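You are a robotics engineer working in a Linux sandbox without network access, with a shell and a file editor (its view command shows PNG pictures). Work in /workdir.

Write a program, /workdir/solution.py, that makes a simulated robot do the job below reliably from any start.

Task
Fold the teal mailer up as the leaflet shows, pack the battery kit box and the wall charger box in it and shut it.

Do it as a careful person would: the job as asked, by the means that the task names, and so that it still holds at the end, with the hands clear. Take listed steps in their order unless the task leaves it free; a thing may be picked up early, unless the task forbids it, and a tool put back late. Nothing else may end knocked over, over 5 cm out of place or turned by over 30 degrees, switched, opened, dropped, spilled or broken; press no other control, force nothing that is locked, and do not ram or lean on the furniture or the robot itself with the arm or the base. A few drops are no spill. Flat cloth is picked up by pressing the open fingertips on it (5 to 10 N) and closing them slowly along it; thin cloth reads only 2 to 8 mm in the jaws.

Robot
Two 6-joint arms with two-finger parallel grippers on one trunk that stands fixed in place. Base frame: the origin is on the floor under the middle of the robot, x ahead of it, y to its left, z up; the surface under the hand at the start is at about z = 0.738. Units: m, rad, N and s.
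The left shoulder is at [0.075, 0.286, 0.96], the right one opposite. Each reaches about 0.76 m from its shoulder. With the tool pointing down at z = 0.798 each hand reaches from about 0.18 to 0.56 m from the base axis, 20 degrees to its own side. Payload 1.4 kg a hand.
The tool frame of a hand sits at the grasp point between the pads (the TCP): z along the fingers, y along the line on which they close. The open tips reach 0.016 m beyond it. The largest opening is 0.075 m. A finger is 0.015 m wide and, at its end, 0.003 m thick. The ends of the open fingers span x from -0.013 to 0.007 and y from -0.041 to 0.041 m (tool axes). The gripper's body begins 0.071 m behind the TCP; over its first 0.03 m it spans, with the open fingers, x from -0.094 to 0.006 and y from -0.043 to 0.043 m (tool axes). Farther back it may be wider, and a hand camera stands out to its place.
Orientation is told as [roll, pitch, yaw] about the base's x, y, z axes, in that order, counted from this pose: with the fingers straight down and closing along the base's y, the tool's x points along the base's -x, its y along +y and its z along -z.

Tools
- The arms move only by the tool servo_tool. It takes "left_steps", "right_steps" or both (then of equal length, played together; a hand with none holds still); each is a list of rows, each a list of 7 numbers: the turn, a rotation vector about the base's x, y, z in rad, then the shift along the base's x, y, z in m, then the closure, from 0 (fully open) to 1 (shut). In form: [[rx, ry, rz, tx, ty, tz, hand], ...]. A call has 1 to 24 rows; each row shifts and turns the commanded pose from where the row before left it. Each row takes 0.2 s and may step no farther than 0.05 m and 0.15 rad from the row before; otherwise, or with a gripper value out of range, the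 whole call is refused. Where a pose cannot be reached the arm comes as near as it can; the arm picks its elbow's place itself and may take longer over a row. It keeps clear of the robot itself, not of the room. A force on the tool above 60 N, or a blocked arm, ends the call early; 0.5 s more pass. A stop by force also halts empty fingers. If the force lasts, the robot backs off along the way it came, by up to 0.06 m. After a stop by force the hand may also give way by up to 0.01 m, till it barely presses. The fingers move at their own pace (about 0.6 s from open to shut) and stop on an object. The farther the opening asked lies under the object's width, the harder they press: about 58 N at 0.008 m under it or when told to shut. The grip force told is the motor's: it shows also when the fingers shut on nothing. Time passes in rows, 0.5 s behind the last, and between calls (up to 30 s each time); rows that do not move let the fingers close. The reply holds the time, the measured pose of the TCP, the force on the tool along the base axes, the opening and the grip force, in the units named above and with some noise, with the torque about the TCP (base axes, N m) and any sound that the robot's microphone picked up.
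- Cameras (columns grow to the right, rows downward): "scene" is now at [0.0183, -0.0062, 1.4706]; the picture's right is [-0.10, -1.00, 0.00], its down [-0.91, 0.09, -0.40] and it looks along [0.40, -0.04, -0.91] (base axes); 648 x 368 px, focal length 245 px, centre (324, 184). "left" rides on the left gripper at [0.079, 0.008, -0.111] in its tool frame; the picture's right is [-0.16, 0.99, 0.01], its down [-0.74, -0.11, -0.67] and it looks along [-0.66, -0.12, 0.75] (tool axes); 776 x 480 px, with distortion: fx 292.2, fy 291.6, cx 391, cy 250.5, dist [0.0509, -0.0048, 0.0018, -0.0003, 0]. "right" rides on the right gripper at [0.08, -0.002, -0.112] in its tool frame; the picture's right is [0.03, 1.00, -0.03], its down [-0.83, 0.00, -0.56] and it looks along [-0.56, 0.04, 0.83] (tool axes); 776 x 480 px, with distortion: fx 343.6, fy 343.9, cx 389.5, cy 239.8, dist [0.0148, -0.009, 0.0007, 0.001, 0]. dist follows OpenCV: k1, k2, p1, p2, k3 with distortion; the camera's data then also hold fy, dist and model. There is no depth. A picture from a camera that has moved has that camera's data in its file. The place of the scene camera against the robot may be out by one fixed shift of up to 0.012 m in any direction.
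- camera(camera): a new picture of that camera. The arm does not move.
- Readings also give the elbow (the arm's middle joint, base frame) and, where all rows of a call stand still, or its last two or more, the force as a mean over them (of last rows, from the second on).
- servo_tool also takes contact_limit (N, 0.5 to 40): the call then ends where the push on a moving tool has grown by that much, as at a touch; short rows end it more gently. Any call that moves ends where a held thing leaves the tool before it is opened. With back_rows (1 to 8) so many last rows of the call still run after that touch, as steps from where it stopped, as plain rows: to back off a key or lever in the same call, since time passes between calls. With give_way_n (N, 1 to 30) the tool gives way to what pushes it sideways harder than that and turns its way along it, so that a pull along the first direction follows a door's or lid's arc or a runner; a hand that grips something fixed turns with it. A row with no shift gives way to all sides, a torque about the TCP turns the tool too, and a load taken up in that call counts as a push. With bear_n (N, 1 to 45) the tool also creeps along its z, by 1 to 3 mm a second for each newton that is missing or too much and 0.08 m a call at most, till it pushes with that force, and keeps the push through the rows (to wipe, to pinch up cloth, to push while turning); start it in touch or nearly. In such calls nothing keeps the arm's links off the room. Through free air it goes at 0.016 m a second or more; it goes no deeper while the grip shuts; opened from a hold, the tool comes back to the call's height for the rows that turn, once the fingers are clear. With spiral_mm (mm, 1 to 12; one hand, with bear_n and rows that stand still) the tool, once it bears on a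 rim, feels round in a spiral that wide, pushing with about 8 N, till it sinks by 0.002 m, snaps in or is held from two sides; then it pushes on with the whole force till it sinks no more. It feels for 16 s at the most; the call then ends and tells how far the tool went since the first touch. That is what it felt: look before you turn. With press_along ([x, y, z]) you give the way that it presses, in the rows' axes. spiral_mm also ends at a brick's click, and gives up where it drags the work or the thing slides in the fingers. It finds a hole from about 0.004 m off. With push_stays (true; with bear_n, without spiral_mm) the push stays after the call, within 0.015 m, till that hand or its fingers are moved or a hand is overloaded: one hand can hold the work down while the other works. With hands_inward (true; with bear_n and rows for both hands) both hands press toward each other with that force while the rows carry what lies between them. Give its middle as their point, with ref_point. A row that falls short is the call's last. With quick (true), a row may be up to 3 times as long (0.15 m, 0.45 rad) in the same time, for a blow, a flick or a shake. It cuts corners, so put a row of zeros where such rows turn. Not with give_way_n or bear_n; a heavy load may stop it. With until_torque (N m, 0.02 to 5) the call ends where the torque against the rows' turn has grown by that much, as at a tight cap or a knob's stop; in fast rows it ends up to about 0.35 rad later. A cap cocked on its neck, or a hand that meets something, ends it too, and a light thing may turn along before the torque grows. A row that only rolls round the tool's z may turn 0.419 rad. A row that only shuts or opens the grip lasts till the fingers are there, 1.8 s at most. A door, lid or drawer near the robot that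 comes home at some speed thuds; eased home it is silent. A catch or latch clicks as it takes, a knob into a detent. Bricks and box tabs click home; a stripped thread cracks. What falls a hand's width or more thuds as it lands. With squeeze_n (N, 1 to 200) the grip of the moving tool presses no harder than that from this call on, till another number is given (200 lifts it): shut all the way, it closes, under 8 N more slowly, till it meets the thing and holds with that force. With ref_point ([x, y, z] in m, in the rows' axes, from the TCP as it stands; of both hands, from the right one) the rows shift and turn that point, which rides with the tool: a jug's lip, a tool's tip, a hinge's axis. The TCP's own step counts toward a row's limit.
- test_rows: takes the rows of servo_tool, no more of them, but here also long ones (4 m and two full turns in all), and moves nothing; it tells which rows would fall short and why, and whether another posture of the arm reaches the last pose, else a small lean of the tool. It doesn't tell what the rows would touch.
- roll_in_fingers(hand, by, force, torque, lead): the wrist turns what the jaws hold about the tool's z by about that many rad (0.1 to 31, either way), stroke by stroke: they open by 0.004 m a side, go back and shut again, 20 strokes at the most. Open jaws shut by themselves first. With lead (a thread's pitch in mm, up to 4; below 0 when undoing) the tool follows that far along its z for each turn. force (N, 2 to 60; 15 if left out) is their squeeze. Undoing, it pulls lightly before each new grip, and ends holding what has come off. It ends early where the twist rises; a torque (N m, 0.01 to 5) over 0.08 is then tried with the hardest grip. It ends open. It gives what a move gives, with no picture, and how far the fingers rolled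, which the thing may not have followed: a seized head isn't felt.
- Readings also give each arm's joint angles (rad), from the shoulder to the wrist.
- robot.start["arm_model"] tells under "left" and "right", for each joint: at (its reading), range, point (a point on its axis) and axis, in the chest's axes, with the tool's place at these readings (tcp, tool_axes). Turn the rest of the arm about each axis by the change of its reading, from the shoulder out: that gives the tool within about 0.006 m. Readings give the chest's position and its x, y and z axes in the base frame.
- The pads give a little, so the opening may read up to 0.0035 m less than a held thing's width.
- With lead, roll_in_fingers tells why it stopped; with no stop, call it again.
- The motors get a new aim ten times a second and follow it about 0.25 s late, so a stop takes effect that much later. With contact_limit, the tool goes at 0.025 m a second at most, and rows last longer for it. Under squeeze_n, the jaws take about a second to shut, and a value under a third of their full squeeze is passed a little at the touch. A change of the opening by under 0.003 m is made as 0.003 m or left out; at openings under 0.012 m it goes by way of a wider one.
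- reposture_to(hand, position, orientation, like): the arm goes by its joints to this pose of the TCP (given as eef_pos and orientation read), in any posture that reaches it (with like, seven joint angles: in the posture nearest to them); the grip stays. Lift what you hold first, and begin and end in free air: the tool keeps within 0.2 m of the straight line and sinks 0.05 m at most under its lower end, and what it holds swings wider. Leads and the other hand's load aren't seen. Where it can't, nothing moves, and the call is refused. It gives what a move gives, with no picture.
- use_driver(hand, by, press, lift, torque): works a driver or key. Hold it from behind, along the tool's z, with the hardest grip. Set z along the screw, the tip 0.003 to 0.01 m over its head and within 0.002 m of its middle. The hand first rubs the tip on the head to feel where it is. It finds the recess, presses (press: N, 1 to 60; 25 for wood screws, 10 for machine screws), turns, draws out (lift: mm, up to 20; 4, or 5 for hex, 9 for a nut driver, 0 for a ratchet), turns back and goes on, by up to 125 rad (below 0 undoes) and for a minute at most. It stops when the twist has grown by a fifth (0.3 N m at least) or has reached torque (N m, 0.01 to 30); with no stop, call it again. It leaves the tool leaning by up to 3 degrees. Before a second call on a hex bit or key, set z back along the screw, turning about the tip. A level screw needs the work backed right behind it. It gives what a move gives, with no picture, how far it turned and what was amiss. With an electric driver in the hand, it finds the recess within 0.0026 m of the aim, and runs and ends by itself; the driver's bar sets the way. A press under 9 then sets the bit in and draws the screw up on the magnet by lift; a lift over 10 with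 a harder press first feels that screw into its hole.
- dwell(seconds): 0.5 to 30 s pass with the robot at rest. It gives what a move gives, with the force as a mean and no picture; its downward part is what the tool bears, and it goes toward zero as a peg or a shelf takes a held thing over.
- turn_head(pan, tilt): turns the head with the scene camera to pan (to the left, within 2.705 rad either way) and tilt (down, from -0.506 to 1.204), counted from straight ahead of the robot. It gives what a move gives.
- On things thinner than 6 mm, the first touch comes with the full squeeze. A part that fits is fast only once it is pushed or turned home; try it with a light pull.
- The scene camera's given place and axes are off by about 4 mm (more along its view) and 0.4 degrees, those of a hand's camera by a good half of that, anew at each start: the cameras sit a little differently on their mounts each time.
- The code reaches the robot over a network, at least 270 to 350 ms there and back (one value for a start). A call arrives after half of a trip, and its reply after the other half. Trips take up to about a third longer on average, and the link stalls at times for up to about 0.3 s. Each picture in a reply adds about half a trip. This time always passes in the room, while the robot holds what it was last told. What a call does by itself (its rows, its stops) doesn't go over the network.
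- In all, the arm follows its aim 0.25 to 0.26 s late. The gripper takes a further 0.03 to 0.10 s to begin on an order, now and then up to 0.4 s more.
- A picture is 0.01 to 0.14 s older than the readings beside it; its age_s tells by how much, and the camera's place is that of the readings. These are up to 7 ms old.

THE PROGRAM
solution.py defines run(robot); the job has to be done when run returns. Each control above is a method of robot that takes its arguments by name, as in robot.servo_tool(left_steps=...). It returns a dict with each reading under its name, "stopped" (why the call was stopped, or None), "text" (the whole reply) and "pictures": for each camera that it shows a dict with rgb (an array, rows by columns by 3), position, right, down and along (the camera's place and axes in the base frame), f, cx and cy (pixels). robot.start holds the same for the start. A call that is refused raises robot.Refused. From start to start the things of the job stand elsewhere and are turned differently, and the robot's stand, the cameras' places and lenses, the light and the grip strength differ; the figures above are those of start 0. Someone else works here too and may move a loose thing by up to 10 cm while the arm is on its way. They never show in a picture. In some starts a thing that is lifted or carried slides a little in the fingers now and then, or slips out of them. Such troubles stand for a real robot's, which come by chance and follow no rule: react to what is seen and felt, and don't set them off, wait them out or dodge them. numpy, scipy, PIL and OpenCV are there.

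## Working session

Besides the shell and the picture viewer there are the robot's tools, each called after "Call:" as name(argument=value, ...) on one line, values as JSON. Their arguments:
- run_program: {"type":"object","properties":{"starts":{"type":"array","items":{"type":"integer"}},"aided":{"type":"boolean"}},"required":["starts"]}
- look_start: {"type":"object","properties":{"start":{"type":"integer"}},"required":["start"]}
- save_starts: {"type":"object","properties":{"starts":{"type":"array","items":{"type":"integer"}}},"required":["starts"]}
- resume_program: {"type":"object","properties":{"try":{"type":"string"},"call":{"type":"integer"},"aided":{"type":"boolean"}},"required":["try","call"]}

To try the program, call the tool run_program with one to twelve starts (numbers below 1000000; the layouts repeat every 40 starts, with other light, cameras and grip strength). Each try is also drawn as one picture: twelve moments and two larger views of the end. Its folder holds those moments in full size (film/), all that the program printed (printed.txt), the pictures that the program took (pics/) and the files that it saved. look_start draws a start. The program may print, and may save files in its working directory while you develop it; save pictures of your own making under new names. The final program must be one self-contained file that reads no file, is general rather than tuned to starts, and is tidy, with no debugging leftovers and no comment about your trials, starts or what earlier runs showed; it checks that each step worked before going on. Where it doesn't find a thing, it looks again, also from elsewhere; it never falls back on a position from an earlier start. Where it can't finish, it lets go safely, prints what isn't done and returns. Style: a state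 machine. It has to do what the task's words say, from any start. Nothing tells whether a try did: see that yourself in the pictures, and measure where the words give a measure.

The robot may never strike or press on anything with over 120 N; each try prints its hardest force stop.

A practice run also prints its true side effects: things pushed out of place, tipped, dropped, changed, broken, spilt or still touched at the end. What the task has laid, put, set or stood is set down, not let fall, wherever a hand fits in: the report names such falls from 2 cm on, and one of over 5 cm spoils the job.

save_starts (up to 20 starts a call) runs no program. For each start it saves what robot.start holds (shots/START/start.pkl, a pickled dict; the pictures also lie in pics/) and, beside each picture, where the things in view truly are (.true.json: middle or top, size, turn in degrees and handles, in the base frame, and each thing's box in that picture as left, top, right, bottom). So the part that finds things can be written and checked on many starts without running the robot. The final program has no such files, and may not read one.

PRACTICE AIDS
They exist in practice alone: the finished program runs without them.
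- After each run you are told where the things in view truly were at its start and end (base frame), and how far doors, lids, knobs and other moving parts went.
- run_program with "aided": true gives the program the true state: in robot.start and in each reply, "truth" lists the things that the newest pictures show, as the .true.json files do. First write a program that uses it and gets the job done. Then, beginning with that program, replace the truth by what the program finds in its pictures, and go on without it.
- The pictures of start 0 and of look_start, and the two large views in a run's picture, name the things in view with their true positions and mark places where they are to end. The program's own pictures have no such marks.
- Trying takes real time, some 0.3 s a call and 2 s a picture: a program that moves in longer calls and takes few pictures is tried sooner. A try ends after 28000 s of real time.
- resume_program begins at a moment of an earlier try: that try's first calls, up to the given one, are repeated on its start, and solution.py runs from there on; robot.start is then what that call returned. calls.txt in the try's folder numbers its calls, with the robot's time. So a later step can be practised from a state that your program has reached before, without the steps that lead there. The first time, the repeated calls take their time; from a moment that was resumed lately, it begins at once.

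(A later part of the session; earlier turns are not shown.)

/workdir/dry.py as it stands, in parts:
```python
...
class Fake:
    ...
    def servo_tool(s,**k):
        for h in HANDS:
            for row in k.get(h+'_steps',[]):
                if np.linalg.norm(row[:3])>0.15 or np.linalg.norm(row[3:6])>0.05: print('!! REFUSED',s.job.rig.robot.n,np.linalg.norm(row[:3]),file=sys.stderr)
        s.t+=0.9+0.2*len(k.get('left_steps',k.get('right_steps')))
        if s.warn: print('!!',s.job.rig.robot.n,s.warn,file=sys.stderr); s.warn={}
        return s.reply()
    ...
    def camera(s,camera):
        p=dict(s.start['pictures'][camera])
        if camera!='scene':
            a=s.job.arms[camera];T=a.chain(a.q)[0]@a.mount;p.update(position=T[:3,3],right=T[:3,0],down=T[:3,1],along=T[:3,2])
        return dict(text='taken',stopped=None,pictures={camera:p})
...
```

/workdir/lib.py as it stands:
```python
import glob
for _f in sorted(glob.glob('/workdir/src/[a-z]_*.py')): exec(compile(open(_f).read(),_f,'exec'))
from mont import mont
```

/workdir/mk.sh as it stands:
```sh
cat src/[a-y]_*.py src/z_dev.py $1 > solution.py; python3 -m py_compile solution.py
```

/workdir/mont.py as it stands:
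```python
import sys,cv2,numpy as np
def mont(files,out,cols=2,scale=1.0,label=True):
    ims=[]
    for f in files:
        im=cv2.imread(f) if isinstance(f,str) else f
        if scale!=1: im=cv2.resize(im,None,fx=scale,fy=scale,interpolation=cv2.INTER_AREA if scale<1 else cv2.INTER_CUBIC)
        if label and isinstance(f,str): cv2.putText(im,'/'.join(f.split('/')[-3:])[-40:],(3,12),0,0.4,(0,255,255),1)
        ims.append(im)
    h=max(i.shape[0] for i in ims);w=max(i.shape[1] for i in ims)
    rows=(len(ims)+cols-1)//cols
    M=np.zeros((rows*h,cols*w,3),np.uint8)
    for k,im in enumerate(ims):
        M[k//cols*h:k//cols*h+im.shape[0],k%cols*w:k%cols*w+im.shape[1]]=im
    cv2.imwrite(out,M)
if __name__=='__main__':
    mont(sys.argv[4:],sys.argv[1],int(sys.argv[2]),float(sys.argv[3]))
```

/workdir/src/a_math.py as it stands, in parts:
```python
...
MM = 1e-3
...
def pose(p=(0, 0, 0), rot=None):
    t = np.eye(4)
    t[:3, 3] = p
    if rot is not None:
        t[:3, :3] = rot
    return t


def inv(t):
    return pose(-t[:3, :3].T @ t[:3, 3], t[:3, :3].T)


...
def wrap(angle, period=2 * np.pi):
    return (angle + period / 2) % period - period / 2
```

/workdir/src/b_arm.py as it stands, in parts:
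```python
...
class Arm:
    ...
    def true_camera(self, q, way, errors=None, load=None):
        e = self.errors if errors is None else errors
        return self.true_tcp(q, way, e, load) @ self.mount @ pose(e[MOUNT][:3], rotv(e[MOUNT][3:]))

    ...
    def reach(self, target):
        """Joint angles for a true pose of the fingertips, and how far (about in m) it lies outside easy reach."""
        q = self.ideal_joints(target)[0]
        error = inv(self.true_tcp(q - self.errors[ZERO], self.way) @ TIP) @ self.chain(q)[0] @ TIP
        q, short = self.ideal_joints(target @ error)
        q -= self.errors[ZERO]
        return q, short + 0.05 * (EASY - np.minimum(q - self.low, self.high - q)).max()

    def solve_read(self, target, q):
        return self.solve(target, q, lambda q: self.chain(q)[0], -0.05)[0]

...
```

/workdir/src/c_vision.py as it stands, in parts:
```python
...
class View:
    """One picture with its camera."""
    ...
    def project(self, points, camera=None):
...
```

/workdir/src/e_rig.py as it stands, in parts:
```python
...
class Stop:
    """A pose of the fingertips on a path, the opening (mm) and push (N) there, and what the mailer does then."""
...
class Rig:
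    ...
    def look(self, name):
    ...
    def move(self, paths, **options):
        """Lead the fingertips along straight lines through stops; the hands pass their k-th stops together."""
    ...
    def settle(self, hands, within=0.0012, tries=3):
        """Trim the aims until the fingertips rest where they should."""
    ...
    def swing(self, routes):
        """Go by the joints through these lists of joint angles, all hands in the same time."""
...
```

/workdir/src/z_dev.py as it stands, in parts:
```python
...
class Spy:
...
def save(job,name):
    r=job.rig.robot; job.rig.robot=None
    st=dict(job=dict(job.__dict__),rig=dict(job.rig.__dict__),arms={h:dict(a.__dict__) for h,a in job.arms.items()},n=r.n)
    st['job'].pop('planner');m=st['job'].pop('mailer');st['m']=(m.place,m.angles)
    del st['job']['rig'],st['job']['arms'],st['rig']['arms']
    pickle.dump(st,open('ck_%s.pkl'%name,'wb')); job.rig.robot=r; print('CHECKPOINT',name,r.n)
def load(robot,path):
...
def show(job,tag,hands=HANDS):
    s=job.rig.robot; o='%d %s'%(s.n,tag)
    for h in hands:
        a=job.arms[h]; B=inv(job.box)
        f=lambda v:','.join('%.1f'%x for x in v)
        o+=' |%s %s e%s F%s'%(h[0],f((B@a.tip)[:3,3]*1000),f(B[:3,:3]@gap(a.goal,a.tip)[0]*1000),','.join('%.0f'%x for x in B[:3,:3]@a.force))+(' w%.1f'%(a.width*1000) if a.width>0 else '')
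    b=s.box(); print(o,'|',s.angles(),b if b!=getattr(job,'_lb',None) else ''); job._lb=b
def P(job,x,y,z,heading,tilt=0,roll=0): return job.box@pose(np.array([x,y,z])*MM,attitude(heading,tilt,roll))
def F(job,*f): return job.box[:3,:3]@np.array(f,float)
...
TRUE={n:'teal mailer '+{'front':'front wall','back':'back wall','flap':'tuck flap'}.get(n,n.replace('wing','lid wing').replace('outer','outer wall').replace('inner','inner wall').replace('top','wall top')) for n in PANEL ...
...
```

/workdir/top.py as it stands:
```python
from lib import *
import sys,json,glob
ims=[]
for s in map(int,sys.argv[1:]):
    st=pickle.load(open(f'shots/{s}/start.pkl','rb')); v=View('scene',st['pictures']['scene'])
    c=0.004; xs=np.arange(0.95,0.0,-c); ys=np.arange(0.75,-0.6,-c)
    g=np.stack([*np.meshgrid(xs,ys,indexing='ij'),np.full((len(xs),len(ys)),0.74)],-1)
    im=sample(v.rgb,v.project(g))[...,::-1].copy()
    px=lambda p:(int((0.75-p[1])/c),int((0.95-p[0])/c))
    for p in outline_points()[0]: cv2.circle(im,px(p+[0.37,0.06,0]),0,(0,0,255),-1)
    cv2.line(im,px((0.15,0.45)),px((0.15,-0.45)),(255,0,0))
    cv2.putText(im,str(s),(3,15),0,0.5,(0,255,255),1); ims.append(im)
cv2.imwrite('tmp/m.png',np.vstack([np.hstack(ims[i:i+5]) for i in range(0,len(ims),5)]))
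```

View /workdir/tmp/m.png

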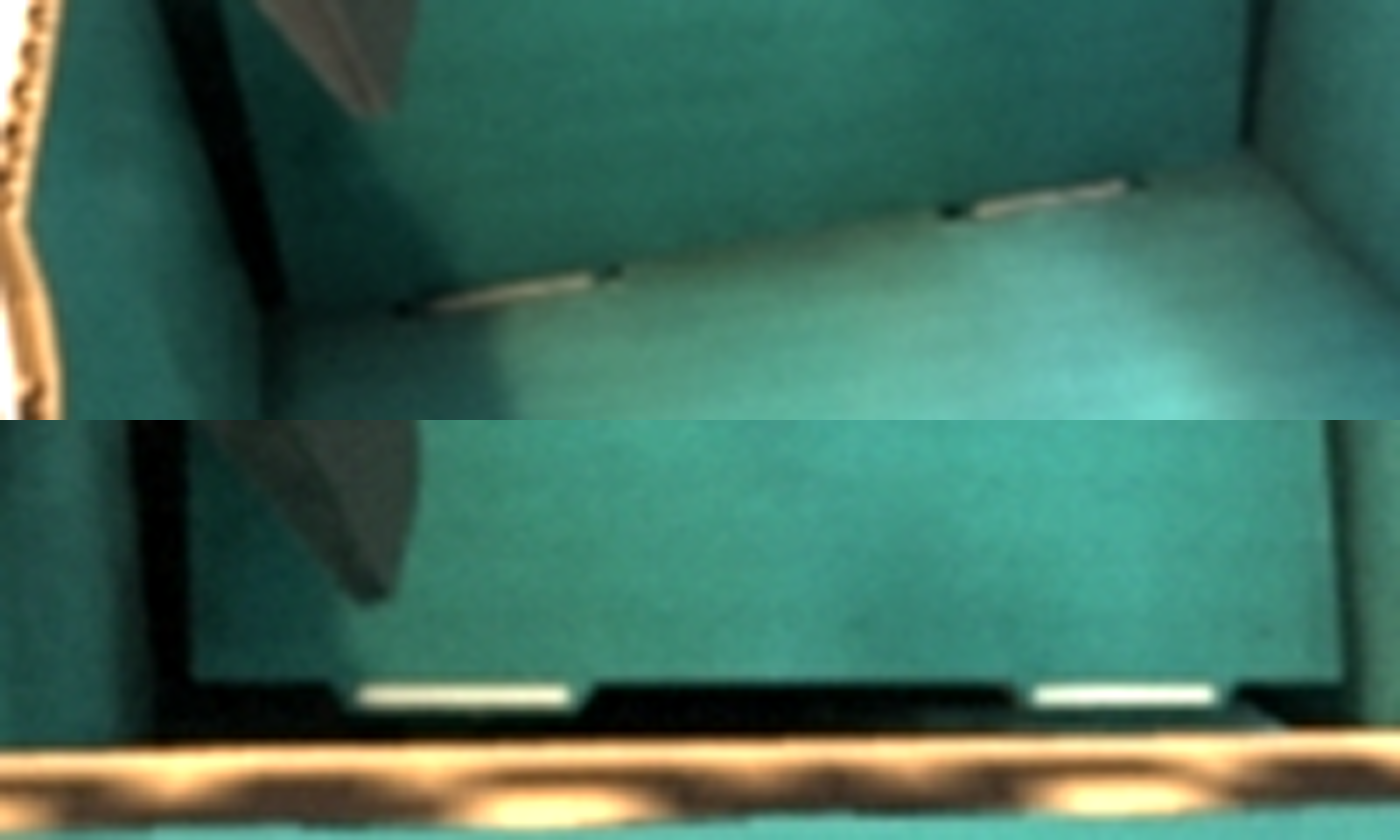

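```bash
cd /workdir && cat >> src/z_dev.py <<'E'
def go(job,h,tag,x,y,z,hd,t,roll,op=0,f=(0,0,0),side='left',speed=0.08,**o):
    S=job.rig.robot
    job.rig.move({h:[Stop(P(job,x,y,z,hd,t,roll),op,F(job,*f),pause=2,speed=speed)]},**o)
    if tag: show(job,tag+str([S.truth.get(TRUE[side+' '+n],{}).get('now') for n in ('outer','top','inner')]).replace(' ',''),[h])
E
cat > exp/e20.py <<'E'
def run(robot):
    job=load(robot,'/workdir/runs/050_start35/ck_q.pkl'); rig=job.rig; m=job.mailer; S=rig.robot
    rig.swing({'left':[job.arms['left'].reach(P(job,0,240,150,0,20))[0]]})
    R=partial(go,job,'right')
    R('a',-10,40,60,85,5,0); R('a',-10,60,12,85,10,0); rig.look('right')
    R('b',-10,85,12,85,38,0); rig.look('right')
    save(job,'r')
    R('foot',-10,97,8,85,38,0,0,(0,3,-2)); rig.look('right')
    R('foot',-10,97,8,85,38,0,0,(0,5,-20)); rig.look('right')
    R('off',-10,85,12,85,38,0)
E
sh mk.sh exp/e20.py; NOM=1 python3 dry.py
```

```text
miss right 0.015135656498126386 [ 0.9  1.5  0.1  1.5  1.5 -0.6]
miss right 0.044152623316208846 [ 0.9  1.5  0.1  1.5  1.5 -0.6]
miss right 0.29252661094194604 [ 0.9  2.   0.1  1.5  1.5 -0.6]
miss right 0.28579426207925296 [ 0.9  2.   0.1  1.5  1.5 -0.6]
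miss right 0.01860340958652687 [ 0.9  2.   0.1  1.5  1.5 -0.6]
miss right 0.03716275719227758 [ 0.8  2.   0.1  1.5  1.4 -0.6]
miss right 0.055677748873080815 [ 0.8  2.   0.1  1.5  1.4 -0.6]
miss right 0.07415080164430007 [ 0.8  2.   0.1  1.5  1.4 -0.6]
miss right 0.09258204215224866 [ 0.8  2.   0.1  1.5  1.4 -0.6]
miss right 0.1109698749202683 [ 0.8  2.   0.1  1.5  1.4 -0.6]
miss right 0.1293130105131399 [ 0.8  2.   0.1  1.5  1.4 -0.7]
miss right 0.14761039008041568 [ 0.8  2.   0.1  1.5  1.4 -0.7]
miss right 0.16586123737981787 [ 0.8  2.   0.1  1.5  1.3 -0.7]
miss right 0.18406510564413392 [ 0.8  2.   0.1  1.5  1.3 -0.7]
miss right 0.2022219260538127 [ 0.8  2.   0.1  1.5  1.3 -0.7]
miss right 0.2203320614660828 [ 0.8  2.   0.1  1.5  1.3 -0.7]
miss right 0.23839006458940734 [ 0.8  2.   0.1  1.5  1.3 -0.7]
miss right 0.2563957109454041 [ 0.8  2.   0.1  1.5  1.3 -0.7]
dry time 28 calls 244!! 236 {'right table': -188, 'right deck': 0}
!! 238 {'right deck': -1, 'right table': -188}
!! 240 {'right table': -182}
!! 242 {'right table': -177}
!! 244 {'right table': -181}
```

```bash
cd /workdir && cat > exp/e20.py <<'E'
def run(robot):
    job=load(robot,'/workdir/runs/050_start35/ck_q.pkl'); rig=job.rig; m=job.mailer; S=rig.robot
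    rig.swing({'left':[job.arms['left'].reach(P(job,0,240,150,0,20))[0]]})
    R=partial(go,job,'right')
    R('a',-10,30,50,60,24,0); R('a',-10,65,12,60,24,0); rig.look('right')
    R('b',-10,85,12,72,40,0); rig.look('right')
    save(job,'r')
    R('foot',-10,95,8,72,40,0,0,(0,3,-2)); rig.look('right')
    R('foot',-10,95,8,72,40,0,0,(0,5,-20)); rig.look('right')
    R('off',-10,85,12,72,40,0)
E
sh mk.sh exp/e20.py; NOM=1 python3 dry.py
```

```text
dry time 16 calls 244
```

Call:
resume_program(try="050_start35", call=233, aided=true)

```text
start 35: the program ran to its end; ended at 583 s after 11 calls; force stops 0; side effects: the hand isn't clear of post box; picture: runs/054_start35/film.png
truly, at the start (base frame, m): teal mailer middle [0.415, 0.032, 0.749], turned -93.0 degrees; battery kit box middle [0.621, -0.221, 0.756], turned -160.0 degrees; teal mailer inside top [0.419, 0.032, 0.75], turned -93.0 degrees; wall charger box middle [0.401, -0.259, 0.761], turned 163.0 degrees; teal mailer right inner wall middle [0.403, -0.186, 0.749], turned to 0.0 degrees (shut 90.0, open 0.0); teal mailer right wall top middle [0.405, -0.148, 0.749], turned to 0.0 degrees (shut 90.0, open 0.0); teal mailer right front ear middle [0.308, -0.097, 0.749], turned to -0.0 degrees (shut 90.0, open 0.0); teal mailer right outer wall middle [0.407, -0.111, 0.749], turned to 0.0 degrees (shut 90.0, open 0.0); yellow cloth middle [0.463, 0.563, 0.766], its own corners [[0.547, 0.576, 0.753], [0.496, 0.514, 0.75], [0.377, 0.542, 0.748], [0.424, 0.676, 0.75]], 29% lying open; teal mailer left inner wall middle [0.428, 0.25, 0.749], turned to 0.0 degrees (shut 90.0, open 0.0); camera module middle [0.485, -0.385, 0.765], turned -106.0 degrees; teal mailer left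 wall top middle [0.426, 0.213, 0.749], turned to 0.0 degrees (shut 90.0, open 0.0); teal mailer left front ear middle [0.324, 0.173, 0.749], turned to -0.0 degrees (shut 90.0, open 0.0); teal mailer right back ear middle [0.507, -0.108, 0.749], turned to 0.0 degrees (shut 90.0, open 0.0); camera module middle [0.472, -0.432, 0.765], turned -106.0 degrees; teal mailer left outer wall middle [0.424, 0.175, 0.749], turned to 0.0 degrees (shut 90.0, open 0.0)
truly, at the end (base frame, m): teal mailer middle [0.414, 0.034, 0.749], turned -90.0 degrees; battery kit box middle [0.62, -0.218, 0.756], turned -160.0 degrees; teal mailer inside top [0.418, 0.034, 0.75], turned -90.0 degrees; wall charger box middle [0.401, -0.259, 0.761], turned 164.0 degrees; teal mailer left inner wall middle [0.415, 0.135, 0.786], turned to 108.9 degrees (shut 90.0, open 0.0); teal mailer left outer wall middle [0.415, 0.143, 0.783], turned to 89.8 degrees (shut 90.0, open 0.0); teal mailer left front ear middle [0.375, 0.14, 0.785], turned to 89.6 degrees (shut 90.0, open 0.0); teal mailer left wall top middle [0.415, 0.14, 0.819], turned to 69.4 degrees (shut 90.0, open 0.0); teal mailer left back ear middle [0.455, 0.139, 0.785], turned to 89.6 degrees (shut 90.0, open 0.0); teal mailer front wall middle [0.344, 0.035, 0.783], turned to 84.1 degrees (shut 90.0, open 0.0); teal mailer back wall middle [0.484, 0.034, 0.783], turned to 83.9 degrees (shut 90.0, open 0.0); teal mailer left lid wing middle [0.495, 0.157, 0.883], turned to 1.4 degrees (shut 90.0, open 0.0); teal mailer lid middle [0.494, 0.034, 0.882], turned to 0.4 degrees (shut 90.0, open 0.0); teal mailer right front ear middle [0.373, -0.073, 0.785], turned to 84.4 degrees (shut 90.0, open 0.0); teal mailer right back ear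 middle [0.454, -0.072, 0.785], turned to 87.3 degrees (shut 90.0, open 0.0); teal mailer right outer wall middle [0.413, -0.109, 0.749], turned to 0.0 degrees (shut 90.0, open 0.0)
truly, parts that move: teal mailer right inner wall turns from 90 (shut) to 0 (open) degrees: 0 at the start, 0 to 0 on the way, 0 at the end; teal mailer right wall top turns from 90 (shut) to 0 (open) degrees: 0 at the start, 0 to 0 on the way, 0 at the end; teal mailer right front ear turns from 90 (shut) to 0 (open) degrees: -0 at the start, -0 to 84.6 on the way, 84.4 at the end; teal mailer right outer wall turns from 90 (shut) to 0 (open) degrees: 0 at the start, 0 to 0.2 on the way, 0 at the end; teal mailer left inner wall turns from 90 (shut) to 0 (open) degrees: 0 at the start, 0 to 109 on the way, 108.9 at the end; teal mailer left wall top turns from 90 (shut) to 0 (open) degrees: 0 at the start, 0 to 69.5 on the way, 69.4 at the end; teal mailer left front ear turns from 90 (shut) to 0 (open) degrees: -0 at the start, -0 to 89.6 on the way, 89.6 at the end; teal mailer right back ear turns from 90 (shut) to 0 (open) degrees: 0 at the start, 0 to 87.4 on the way, 87.3 at the end
235 a[89.8,69.5,108.9] |r -10.8,30.9,50.6 e-0.8,0.9,0.6 F-3,-3,0 | F=84 B=84 lFE=90 lBE=90 lO=90 lT=70 lI=109 rFE=85 rBE=87 rW=7 
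236 a[89.8,69.5,108.9] |r -10.1,65.7,12.3 e-0.1,0.7,0.3 F-3,-4,1 |  
238 b[89.8,69.5,108.9] |r -9.3,85.5,14.5 e0.6,0.5,2.4 F2,3,-1 |  
CHECKPOINT r 239
240 foot[89.8,69.4,109.0] |r -14.5,101.9,7.6 e-6.8,8.3,-1.9 F-2,-3,1 |  [0.415, 0.037, 0.749] -91.0 t0
242 foot[89.8,69.4,109.0] |r -16.6,101.4,3.6 e-6.6,6.4,-4.5 F1,-4,21 |  [0.415, 0.038, 0.749] -91.0 t0
244 off[89.8,69.4,108.9] |r -13.3,89.1,15.5 e-3.3,4.1,3.5 F2,2,-1 |  [0.414, 0.034, 0.749] -90.0 t0
```

```bash
cd /workdir && ls runs/054_start35/pics/*.png && python3 - <<'E'
import cv2,numpy as np,glob
o=[]
for f in sorted(glob.glob('runs/054_start35/pics/*right.png'))[:3]:
    im=cv2.imread(f)
    p=np.clip(im[90:310,200:600]*1.8,0,255).astype(np.uint8)[::-1,::-1]
    o.append(cv2.resize(p,None,fx=3,fy=3,interpolation=cv2.INTER_CUBIC))
cv2.imwrite('tmp/m.png',np.vstack(o[:2]))
E
```

```text
runs/054_start35/pics/287_right.png
runs/054_start35/pics/291_right.png
runs/054_start35/pics/293_right.png
runs/054_start35/pics/295_right.png
runs/054_start35/pics/297_right.png
```

View /workdir/tmp/m.png

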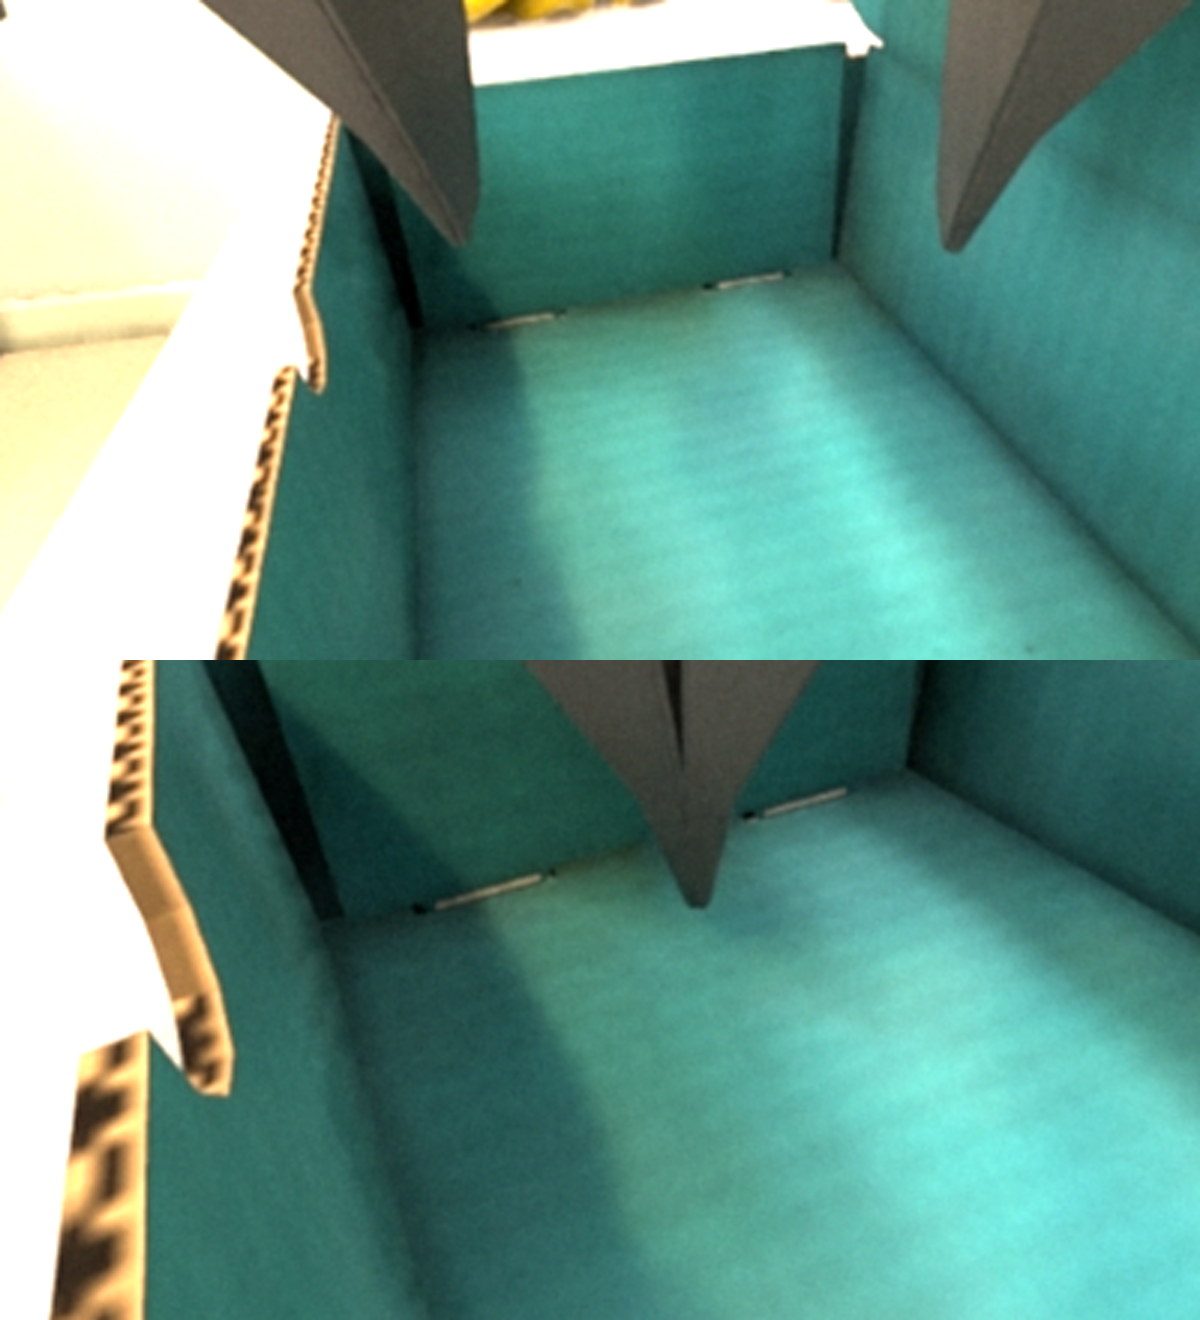

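```bash
cd /workdir && python3 - <<'E'
from lib import *
import json
job=load(None,'runs/054_start35/ck_r.pkl'); arm=job.arms['right']
o=[]
box=job.box
for n in (291,293):
    p=json.load(open(f'runs/054_start35/pics/{n}_right.json')); p['rgb']=cv2.imread(f'runs/054_start35/pics/{n}_right.png')[...,::-1]
    v=View('right',p); q=arm.solve_read(v.pose@inv(arm.mount),arm.q); v.pose=inv(box)@arm.true_camera(q,arm.way); print(v.pose[:3,3]*1000)
    xs=np.arange(-70,0,0.05); zs=np.arange(14,-12,-0.05)
    X,Z=np.meshgrid(xs,zs); g=np.stack([X,np.full_like(X,98.5),Z],-1)*MM
    uv=v.project(g).astype(np.float32)
    im=cv2.remap(v.rgb,uv[...,0],uv[...,1],cv2.INTER_CUBIC)[...,::-1]
    im=np.clip(im*2.2,0,255).astype(np.uint8).copy()
    for z in range(-10,14,2): cv2.line(im,(0,int((14-z)*20)),(10,int((14-z)*20)),(0,0,255))
    o.append(im)
cv2.imwrite('tmp/m.png',np.vstack(o))
E
```

```text
[-66.2 -47.7  93.2]
[-44.  -55.2  57. ]
```

View /workdir/tmp/m.png

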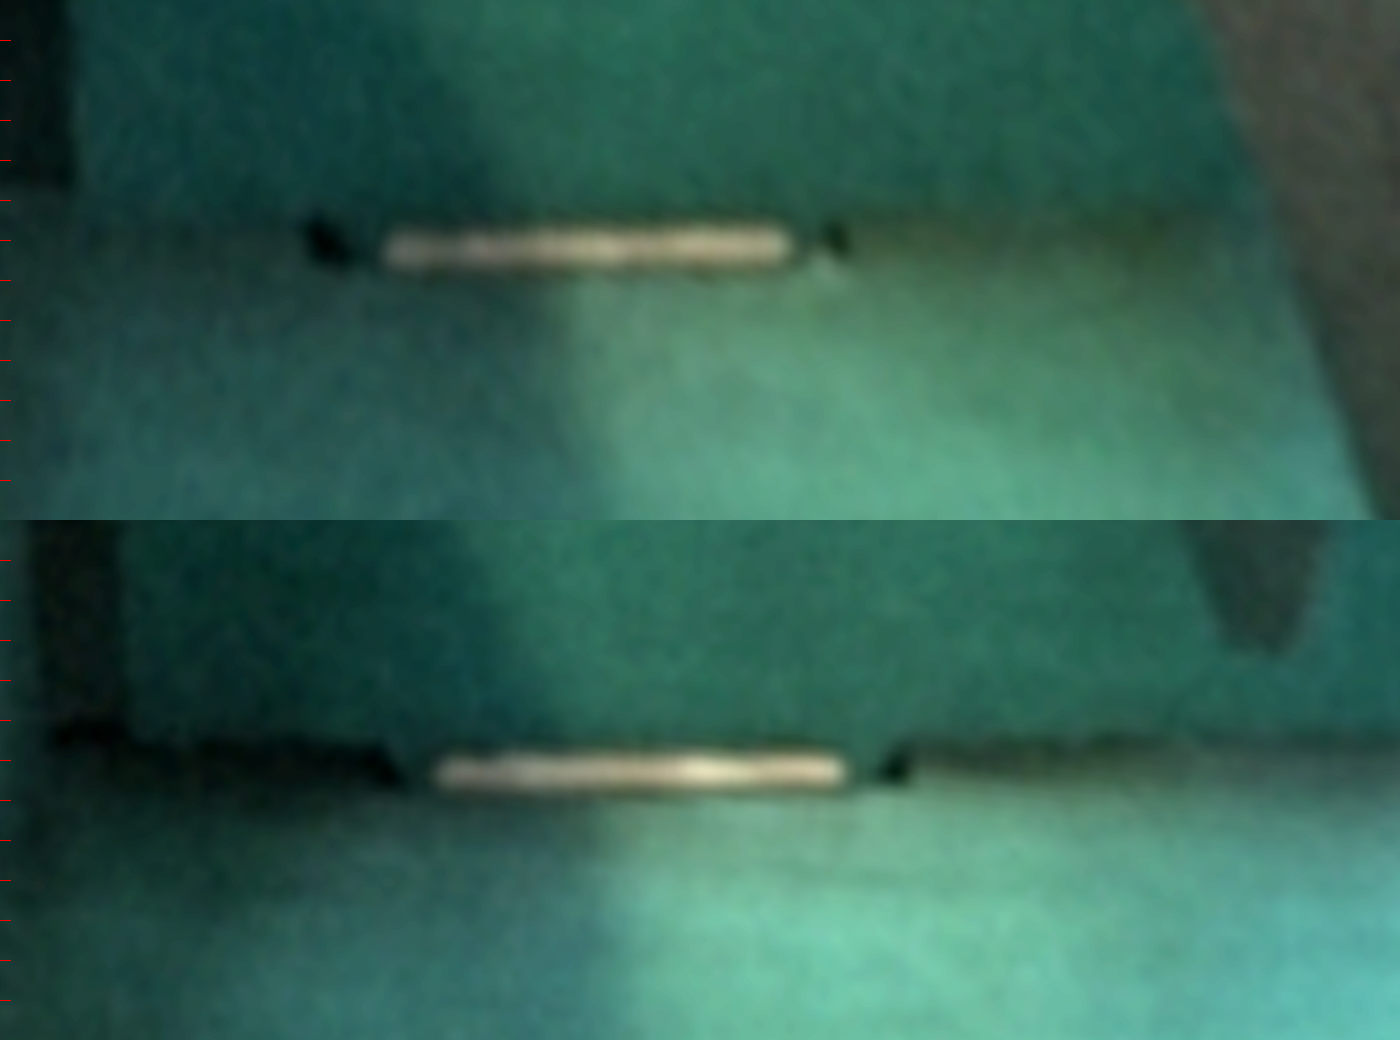

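```bash
cd /workdir && cat > exp/e20.py <<'E'
def run(robot):
    job=load(robot,'/workdir/runs/050_start35/ck_q.pkl'); rig=job.rig; m=job.mailer; S=rig.robot
    rig.swing({'right':[job.arms['right'].reach(P(job,-10,-60,110,70,30))[0]]})
    L=partial(go,job,'left')
    L('',0,105,100,40,20,0,40); L('over',25,105,90,0,42,0,40)
    L('down',25,105,22,0,42,0,40); rig.settle(['left'])
    L('shut',25,105,22,0,42,0,0,squeeze_n=10)
    rig.look('right')
    for z,f in ((16,5),(12,10),(10,20),(8,30),(8,40),(16,0)): L('press',25,105,z,0,42,0,0,(0,0,-f),speed=0.03)
    rig.look('right')
    L('open',25,105,22,0,42,0,40)
    save(job,'q')
E
sh mk.sh exp/e20.py; NOM=1 python3 dry.py
```

```text
dry time 30 calls 248
```

Call:
resume_program(try="050_start35", call=233, aided=true)

```text
start 35: the program crashed; ended at 593 s after 14 calls; force stops 0; side effects: post box left side is still touched; post box left inner is still touched; picture: runs/055_start35/film.png
truly, at the start (base frame, m): teal mailer middle [0.415, 0.032, 0.749], turned -93.0 degrees; battery kit box middle [0.621, -0.221, 0.756], turned -160.0 degrees; teal mailer inside top [0.419, 0.032, 0.75], turned -93.0 degrees; wall charger box middle [0.401, -0.259, 0.761], turned 163.0 degrees; teal mailer right inner wall middle [0.403, -0.186, 0.749], turned to 0.0 degrees (shut 90.0, open 0.0); teal mailer right wall top middle [0.405, -0.148, 0.749], turned to 0.0 degrees (shut 90.0, open 0.0); teal mailer right front ear middle [0.308, -0.097, 0.749], turned to -0.0 degrees (shut 90.0, open 0.0); teal mailer right outer wall middle [0.407, -0.111, 0.749], turned to 0.0 degrees (shut 90.0, open 0.0); yellow cloth middle [0.463, 0.563, 0.766], its own corners [[0.547, 0.576, 0.753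], [0.496, 0.514, 0.75], [0.377, 0.542, 0.748], [0.424, 0.676, 0.75]], 29% lying open; teal mailer left inner wall middle [0.428, 0.25, 0.749], turned to 0.0 degrees (shut 90.0, open 0.0); camera module middle [0.485, -0.385, 0.765], turned -106.0 degrees; teal mailer left wall top middle [0.426, 0.213, 0.749], turned to 0.0 degrees (shut 90.0, open 0.0); teal mailer left front ear middle [0.324, 0.173, 0.749], turned to -0.0 degrees (shut 90.0, open 0.0); teal mailer right back ear middle [0.507, -0.108, 0.749], turned to 0.0 degrees (shut 90.0, open 0.0); camera module middle [0.472, -0.432, 0.765], turned -106.0 degrees; teal mailer left outer wall middle [0.424, 0.175, 0.749], turned to 0.0 degrees (shut 90.0, open 0.0)
truly, at the end (base frame, m): teal mailer middle [0.417, 0.029, 0.749], turned -90.0 degrees; teal mailer inside top [0.421, 0.029, 0.75], turned -90.0 degrees; wall charger box middle [0.401, -0.259, 0.761], turned 164.0 degrees; teal mailer left inner wall middle [0.417, 0.131, 0.786], turned to 108.2 degrees (shut 90.0, open 0.0); teal mailer left outer wall middle [0.417, 0.137, 0.783], turned to 90.0 degrees (shut 90.0, open 0.0); teal mailer left back ear middle [0.457, 0.134, 0.785], turned to 89.6 degrees (shut 90.0, open 0.0); teal mailer left wall top middle [0.417, 0.134, 0.819], turned to 71.9 degrees (shut 90.0, open 0.0); teal mailer left front ear middle [0.377, 0.134, 0.785], turned to 89.6 degrees (shut 90.0, open 0.0); teal mailer right front ear middle [0.376, -0.079, 0.785], turned to 84.6 degrees (shut 90.0, open 0.0); teal mailer right lid wing middle [0.493, -0.094, 0.883], turned to 7.1 degrees (shut 90.0, open 0.0); teal mailer lid middle [0.497, 0.029, 0.882], turned to 0.6 degrees (shut 90.0, open 0.0); teal mailer right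 back ear middle [0.457, -0.077, 0.785], turned to 87.4 degrees (shut 90.0, open 0.0); teal mailer back wall middle [0.487, 0.029, 0.783], turned to 83.9 degrees (shut 90.0, open 0.0); teal mailer left lid wing middle [0.497, 0.152, 0.883], turned to 1.4 degrees (shut 90.0, open 0.0); teal mailer front wall middle [0.347, 0.029, 0.783], turned to 83.9 degrees (shut 90.0, open 0.0); teal mailer right outer wall middle [0.417, -0.114, 0.749], turned to 0.2 degrees (shut 90.0, open 0.0)
truly, parts that move: teal mailer right inner wall turns from 90 (shut) to 0 (open) degrees: 0 at the start, 0 to 0 on the way, 0 at the end; teal mailer right wall top turns from 90 (shut) to 0 (open) degrees: 0 at the start, 0 to 0 on the way, 0 at the end; teal mailer right front ear turns from 90 (shut) to 0 (open) degrees: -0 at the start, -0 to 84.6 on the way, 84.6 at the end; teal mailer right outer wall turns from 90 (shut) to 0 (open) degrees: 0 at the start, 0 to 0.2 on the way, 0.2 at the end; teal mailer left inner wall turns from 90 (shut) to 0 (open) degrees: 0 at the start, 0 to 110.6 on the way, 108.2 at the end; teal mailer left wall top turns from 90 (shut) to 0 (open) degrees: 0 at the start, 0 to 71.9 on the way, 71.9 at the end; teal mailer left front ear turns from 90 (shut) to 0 (open) degrees: -0 at the start, -0 to 89.6 on the way, 89.6 at the end; teal mailer right back ear turns from 90 (shut) to 0 (open) degrees: 0 at the start, 0 to 87.4 on the way, 87.4 at the end
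237 over[89.8,69.5,108.9] |l 21.2,105.5,86.9 e-3.4,1.6,-3.1 F2,-2,-1 w39.5 | F=84 B=84 lFE=90 lBE=90 lO=90 lT=70 lI=109 rFE=85 rBE=87 rW=7 
238 down[89.8,69.5,108.9] |l 21.0,106.8,17.7 e-4.0,1.7,-4.3 F0,-0,2 w39.5 |  
242 shut[90.0,69.5,110.6] |l 25.3,105.2,22.4 e0.4,0.1,0.6 F0,-0,1 w8.8 | lI=111 [0.417, 0.029, 0.749] -90.0 t0
244 press[90.0,69.5,110.5] |l 26.6,105.3,23.2 e1.5,0.1,7.2 F-5,1,14 w8.8 |  
245 press[90.0,69.7,110.4] |l 27.5,105.1,23.2 e2.4,-0.1,11.2 F-9,2,25 w8.8 |  
246 press[89.9,70.2,109.8] |l 24.0,107.3,18.7 e-1.1,2.2,8.7 F-7,2,31 w8.8 |  
   [247] left hand out of reach, approached as far as the arm can: row 3 (row 3: the arm would meet the robot's body; short by 0.004 m and 0.017 rad)
cut [('left', array([-9.9,  3.5, 42.4])), ('right', array([ 2.9,  3.3, -0.3]))]
Traceback (most recent call last):
  File "solution.py", line 1388, in run
    for z,f in ((16,5),(12,10),(10,20),(8,30),(8,40),(16,0)): L('press',25,105,z,0,42,0,0,(0,0,-f),speed=0.03)
                                                              ~^^^^^^^^^^^^^^^^^^^^^^^^^^^^^^^^^^^^^^^^^^^^^^^
  File "solution.py", line 1378, in go
    job.rig.move({h:[Stop(P(job,x,y,z,hd,t,roll),op,F(job,*f),pause=2,speed=speed)]},**o)
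    ~~~~~~~~~~~~^^^^^^^^^^^^^^^^^^^^^^^^^^^^^^^^^^^^^^^^^^^^^^^^^^^^^^^^^^^^^^^^^^^^^^^^^
  File "solution.py", line 695, in move
    self.play(rows, **options)
    ~~~~~~~~~^^^^^^^^^^^^^^^^^
  File "solution.py", line 657, in play
    raise Trouble(why)
<run_path>.Trouble: left hand out of reach, approached as far as the arm can: row 3 (row 3: the arm would meet the robot's body; short by 0.004 m and 0.017 rad)
```

```bash
cd /workdir && cat > exp/e20.py <<'E'
def run(robot):
    S=Spy(robot,242)
    def st(tag,rows,**o):
        r=S.servo_tool(left_steps=rows,**o)
        print(S.n,tag,[S.truth.get(TRUE[n],{}).get('now') for n in ('left outer','left top','left inner','front','back')],r['left_eef_pos'],r['left_force'],r['left_width'],r['left_finger_force'])
    still=[[0,0,0,0,0,0,1]]
    st('sq',still*3,squeeze_n=4)
    for f in (20,32,45,45): st('bear',still*12,bear_n=f,press_along=[0,0,-1])
    st('more',[[0,0,0,0,0,-0.003,1]]*3+still*6)
    S.camera(camera='right')
    st('up',[[0,0,0,0,0,0.006,1]]*9+still*2)
    st('open',[[0,0,0,0,0,0,0.6]]*4)
    S.camera(camera='right')
E
sh mk.sh exp/e20.py
```

```text
(no output)
```

Call:
resume_program(try="055_start35", call=242, aided=true)

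```text
start 35: the program ran to its end; ended at 608 s after 10 calls; force stops 1, the hardest at 60 N; side effects: none; picture: runs/056_start35/film.png
truly, at the start (base frame, m): teal mailer middle [0.415, 0.032, 0.749], turned -93.0 degrees; battery kit box middle [0.621, -0.221, 0.756], turned -160.0 degrees; teal mailer inside top [0.419, 0.032, 0.75], turned -93.0 degrees; wall charger box middle [0.401, -0.259, 0.761], turned 163.0 degrees; teal mailer right inner wall middle [0.403, -0.186, 0.749], turned to 0.0 degrees (shut 90.0, open 0.0); teal mailer right wall top middle [0.405, -0.148, 0.749], turned to 0.0 degrees (shut 90.0, open 0.0); teal mailer right front ear middle [0.308, -0.097, 0.749], turned to -0.0 degrees (shut 90.0, open 0.0); teal mailer right outer wall middle [0.407, -0.111, 0.749], turned to 0.0 degrees (shut 90.0, open 0.0); yellow cloth middle [0.463, 0.563, 0.766], its own corners [[0.547, 0.576, 0.753], [0.496, 0.514, 0.75], [0.377, 0.542, 0.748], [0.424, 0.676, 0.75]], 29% lying open; teal mailer left inner wall middle [0.428, 0.25, 0.749], turned to 0.0 degrees (shut 90.0, open 0.0); camera module middle [0.485, -0.385, 0.765], turned -106.0 degrees; teal mailer left wall top middle [0.426, 0.213, 0.749], turned to 0.0 degrees (shut 90.0, open 0.0); teal mailer left front ear middle [0.324, 0.173, 0.749], turned to -0.0 degrees (shut 90.0, open 0.0); teal mailer right back ear middle [0.507, -0.108, 0.749], turned to 0.0 degrees (shut 90.0, open 0.0); camera module middle [0.472, -0.432, 0.765], turned -106.0 degrees; teal mailer left outer wall middle [0.424, 0.175, 0.749], turned to 0.0 degrees (shut 90.0, open 0.0)
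truly, at the end (base frame, m): teal mailer middle [0.427, 0.028, 0.749], turned -92.0 degrees; teal mailer inside top [0.431, 0.027, 0.75], turned -92.0 degrees; wall charger box middle [0.4, -0.262, 0.761], turned 167.0 degrees; teal mailer left wall top middle [0.431, 0.133, 0.818], turned to 88.7 degrees (shut 90.0, open 0.0); teal mailer left back ear middle [0.469, 0.131, 0.783], turned to 89.6 degrees (shut 90.0, open 0.0); teal mailer left inner wall middle [0.431, 0.129, 0.784], turned to 90.7 degrees (shut 90.0, open 0.0); teal mailer left outer wall middle [0.431, 0.136, 0.783], turned to 89.6 degrees (shut 90.0, open 0.0); teal mailer left front ear middle [0.393, 0.134, 0.783], turned to 89.6 degrees (shut 90.0, open 0.0); teal mailer left lid wing middle [0.504, 0.148, 0.884], turned to 1.3 degrees (shut 90.0, open 0.0); teal mailer right front ear middle [0.385, -0.079, 0.783], turned to 84.5 degrees (shut 90.0, open 0.0); teal mailer right lid wing middle [0.493, -0.098, 0.884], turned to 7.0 degrees (shut 90.0, open 0.0); teal mailer lid middle [0.5, 0.025, 0.883], turned to -0.1 degrees (shut 90.0, open 0.0); teal mailer back wall middle [0.495, 0.025, 0.783], turned to 87.3 degrees (shut 90.0, open 0.0); teal mailer right back ear middle [0.461, -0.08, 0.783], turned to 87.4 degrees (shut 90.0, open 0.0); teal mailer front wall middle [0.359, 0.03, 0.783], turned to 87.3 degrees (shut 90.0, open 0.0); teal mailer right outer wall middle [0.422, -0.115, 0.749], turned to 0.0 degrees (shut 90.0, open 0.0)
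truly, parts that move: teal mailer right inner wall turns from 90 (shut) to 0 (open) degrees: 0 at the start, 0 to 0 on the way, 0 at the end; teal mailer right wall top turns from 90 (shut) to 0 (open) degrees: 0 at the start, 0 to 0 on the way, 0 at the end; teal mailer right front ear turns from 90 (shut) to 0 (open) degrees: -0 at the start, -0 to 84.6 on the way, 84.5 at the end; teal mailer right outer wall turns from 90 (shut) to 0 (open) degrees: 0 at the start, 0 to 0.2 on the way, 0 at the end; teal mailer left inner wall turns from 90 (shut) to 0 (open) degrees: 0 at the start, 0 to 110.6 on the way, 90.7 at the end; teal mailer left wall top turns from 90 (shut) to 0 (open) degrees: 0 at the start, 0 to 90 on the way, 88.7 at the end; teal mailer left front ear turns from 90 (shut) to 0 (open) degrees: -0 at the start, -0 to 89.6 on the way, 89.6 at the end; teal mailer right back ear turns from 90 (shut) to 0 (open) degrees: 0 at the start, 0 to 87.4 on the way, 87.4 at the end
243 sq [90.0, 69.5, 110.5, 83.9, 83.9] [0.4357, 0.1353, 0.7801] [-0.8, 0.3, 0.9] 0.0088 34.6
244 bear [90.0, 69.6, 110.4, 83.9, 83.9] [0.4589, 0.128, 0.7769] [-8.6, 3.3, 21.9] 0.0088 34.7
245 bear [89.9, 70.9, 109.2, 83.9, 83.9] [0.4585, 0.1284, 0.7723] [-12.9, 4.6, 33.0] 0.0088 34.4
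   [246] heard: click, click
246 bear [89.7, 82.5, 97.9, 85.5, 85.5] [0.4609, 0.127, 0.7706] [-21.1, 6.4, 46.6] 0.0088 35.2
247 bear [89.6, 89.8, 90.6, 86.6, 86.6] [0.4633, 0.1262, 0.7703] [-20.6, 6.0, 46.1] 0.0088 35.9
   [248] stops so far: 1, the hardest at 60 N
   [248] stopped in row 5 (left hand): the force on the tool passed its limit at 60 N (the readings are from after the stop); the commanded pose is now the measured one
248 more [89.6, 89.9, 90.5, 86.7, 86.7] [0.4671, 0.1235, 0.777] [-2.1, 0.1, 7.0] 0.0088 36.0
   [250] stops so far: 1, the hardest at 60 N
250 up [89.6, 90.0, 90.4, 86.7, 86.7] [0.4551, 0.1306, 0.8074] [-0.8, 0.3, -2.3] 0.0088 36.3
   [251] stops so far: 1, the hardest at 60 N
251 open [89.6, 88.7, 90.7, 87.3, 87.3] [0.4561, 0.1301, 0.8095] [0.4, 0.1, -2.1] 0.0297 0.0
```

```bash
cd /workdir && python3 - <<'E'
from lib import *
import json,collections
names=collections.Counter()
for s in range(40):
    T={}
    for f in glob.glob(f'shots/{s}/pics/*.true.json'):
        j=json.load(open(f)); j=j if isinstance(j,list) else j['things']
        for t in j: T[t['name']]=t
    names.update(n for n in T if 'mailer' not in n)
    o='%2d'%s
    for n in ('teal mailer','battery kit box','wall charger box'):
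        t=T.get(n)
        o+=' | '+('%4d %4d %4d'%(t['centre'][0]*1000,t['centre'][1]*1000,wrap(t['yaw']+(90 if 'mail' in n else 0),180))+('' if 'mail' in n else ' %dx%dx%d'%tuple(np.array(t['size'])*1000)) if t else '-')
    print(o)
print(names)
E
python3 top.py 0 1 2 3 4 5 6 7 8 9 10 11 12 13 14 15 16 17 18 19
```

```text
 0 |  318  116  -32 |  339 -149  -85 98x49x18 |  273 -269  -31 77x43x26
 1 |  413  207  -42 |  570 -133   49 110x55x17 |  423 -131   73 77x43x28
 2 |  398  146    6 |  638 -102   65 108x54x18 |  327 -211  -62 85x48x27
 3 |  421  124  -41 |  324 -155  -22 110x55x17 |  501 -213  -34 80x45x24
 4 |  393  126    5 |  324 -210   74 101x51x17 |  576  -90   21 80x45x25
 5 |  388  237    2 |  305 -188   89 104x52x18 |  553 -145    7 79x44x26
 6 |  400  192   -5 |  560  -74  -26 106x53x19 |  361 -144   38 88x49x27
 7 |  438  148   19 |  616 -101   77 108x54x17 |  403 -141    1 79x44x25
 8 |  423  217  -13 |  300  -73   81 106x53x19 |  523 -101   -1 76x43x28
 9 |  447  158  -43 |  364 -176   38 97x49x18 |  612 -173  -68 76x43x27
10 |  311  294   18 |  570   53   29 96x48x18 |  454   27   80 82x46x28
11 |  377   43   -3 |  283 -308   77 113x56x19 |  588 -278  -14 88x49x28
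12 |  376  172    6 |  604  -58   44 107x53x18 |  304 -104  -15 79x44x25
13 |  401  168    5 |  398 -147   66 100x50x19 |  498 -143    4 83x46x25
14 |  315  160   23 |  337 -135  -65 104x52x17 |  604  -99   63 85x48x26
15 |  372  142  -10 |  585 -191  -15 105x53x17 |  611  -91   71 79x44x25
16 |  420  275   33 |  351  -48  -21 99x50x19 |  625  -71   81 83x47x27
17 |  352  317   -6 |  419  -43   43 99x49x19 |  599   84   45 88x50x26
18 |  280  157  -11 |  293 -167  -74 106x53x17 |  395 -108  -41 84x47x27
19 |  287  159  -20 |  520  -91   -6 111x56x18 |  439 -169    2 84x47x27
20 |  354  308   -9 |  366  -37  -73 108x54x17 |  548   77   68 77x43x25
21 |  416  169   10 |  618 -127   44 97x48x18 |  440 -171   89 87x49x26
22 |  297  146   17 |  577   -4  -49 112x56x18 |  449  -93   87 79x44x26
23 |  319  336    0 |  308   -2   82 106x53x18 |  637   57   29 84x47x25
24 |  422  194   -8 |  295 -148   74 107x53x18 |  574  -78    5 77x43x26
25 |  388   61   -7 |  363 -287   70 103x52x18 |  474 -202  -23 84x47x25
26 |  434  151   17 |  323 -101  -11 100x50x17 |  494 -211   53 87x49x25
27 |  336  150    3 |  521 -104  -78 101x51x18 |  351 -163   53 87x49x24
28 |  489  113  -63 |  333 -204   86 99x50x19 |  483 -238  -58 77x43x27
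29 |  385  162  -11 |  331 -156   60 104x52x17 |  487 -181   85 83x47x28
30 |  459  140   30 |  452  -95   37 97x49x19 |  628 -125  -81 82x46x25
31 |  388  172   -7 |  519 -106    0 109x55x17 |  299 -139   29 85x47x26
32 |  435  161  -10 |  587 -114  -18 106x53x18 |  451 -160   73 86x48x25
33 |  425   71  -39 |  371 -209   -2 98x49x17 |  508 -258   77 83x46x27
34 |  373  251    7 |  383  -93  -13 108x54x18 |  579  -30   41 87x49x24
35 |  415   32   -3 |  621 -221   20 99x50x17 |  401 -259  -17 86x48x27
36 |  379   34   -8 |  299 -258   18 104x52x19 |  557 -250  -41 83x47x25
37 |  380  199   44 |  652  108  -69 98x49x17 |  375 -105  -26 88x49x25
38 |  353  156    7 |  324 -204  -27 112x56x19 |  548 -177  -43 85x48x25
39 |  301  168    2 |  573  -56   25 99x49x18 |  412 -136   76 80x45x24
Counter({'battery kit box': 40, 'wall charger box': 40, 'camera module': 31, 'lens ring': 28, 'sim reader': 14, 'loudspeaker': 13, 'vibration motor': 12, 'parts carrier': 9, 'charging coil': 7, 'earpiece': 7, 'yellow cloth': 6, 'phone battery pack': 5, 'charging port board': 1})
```

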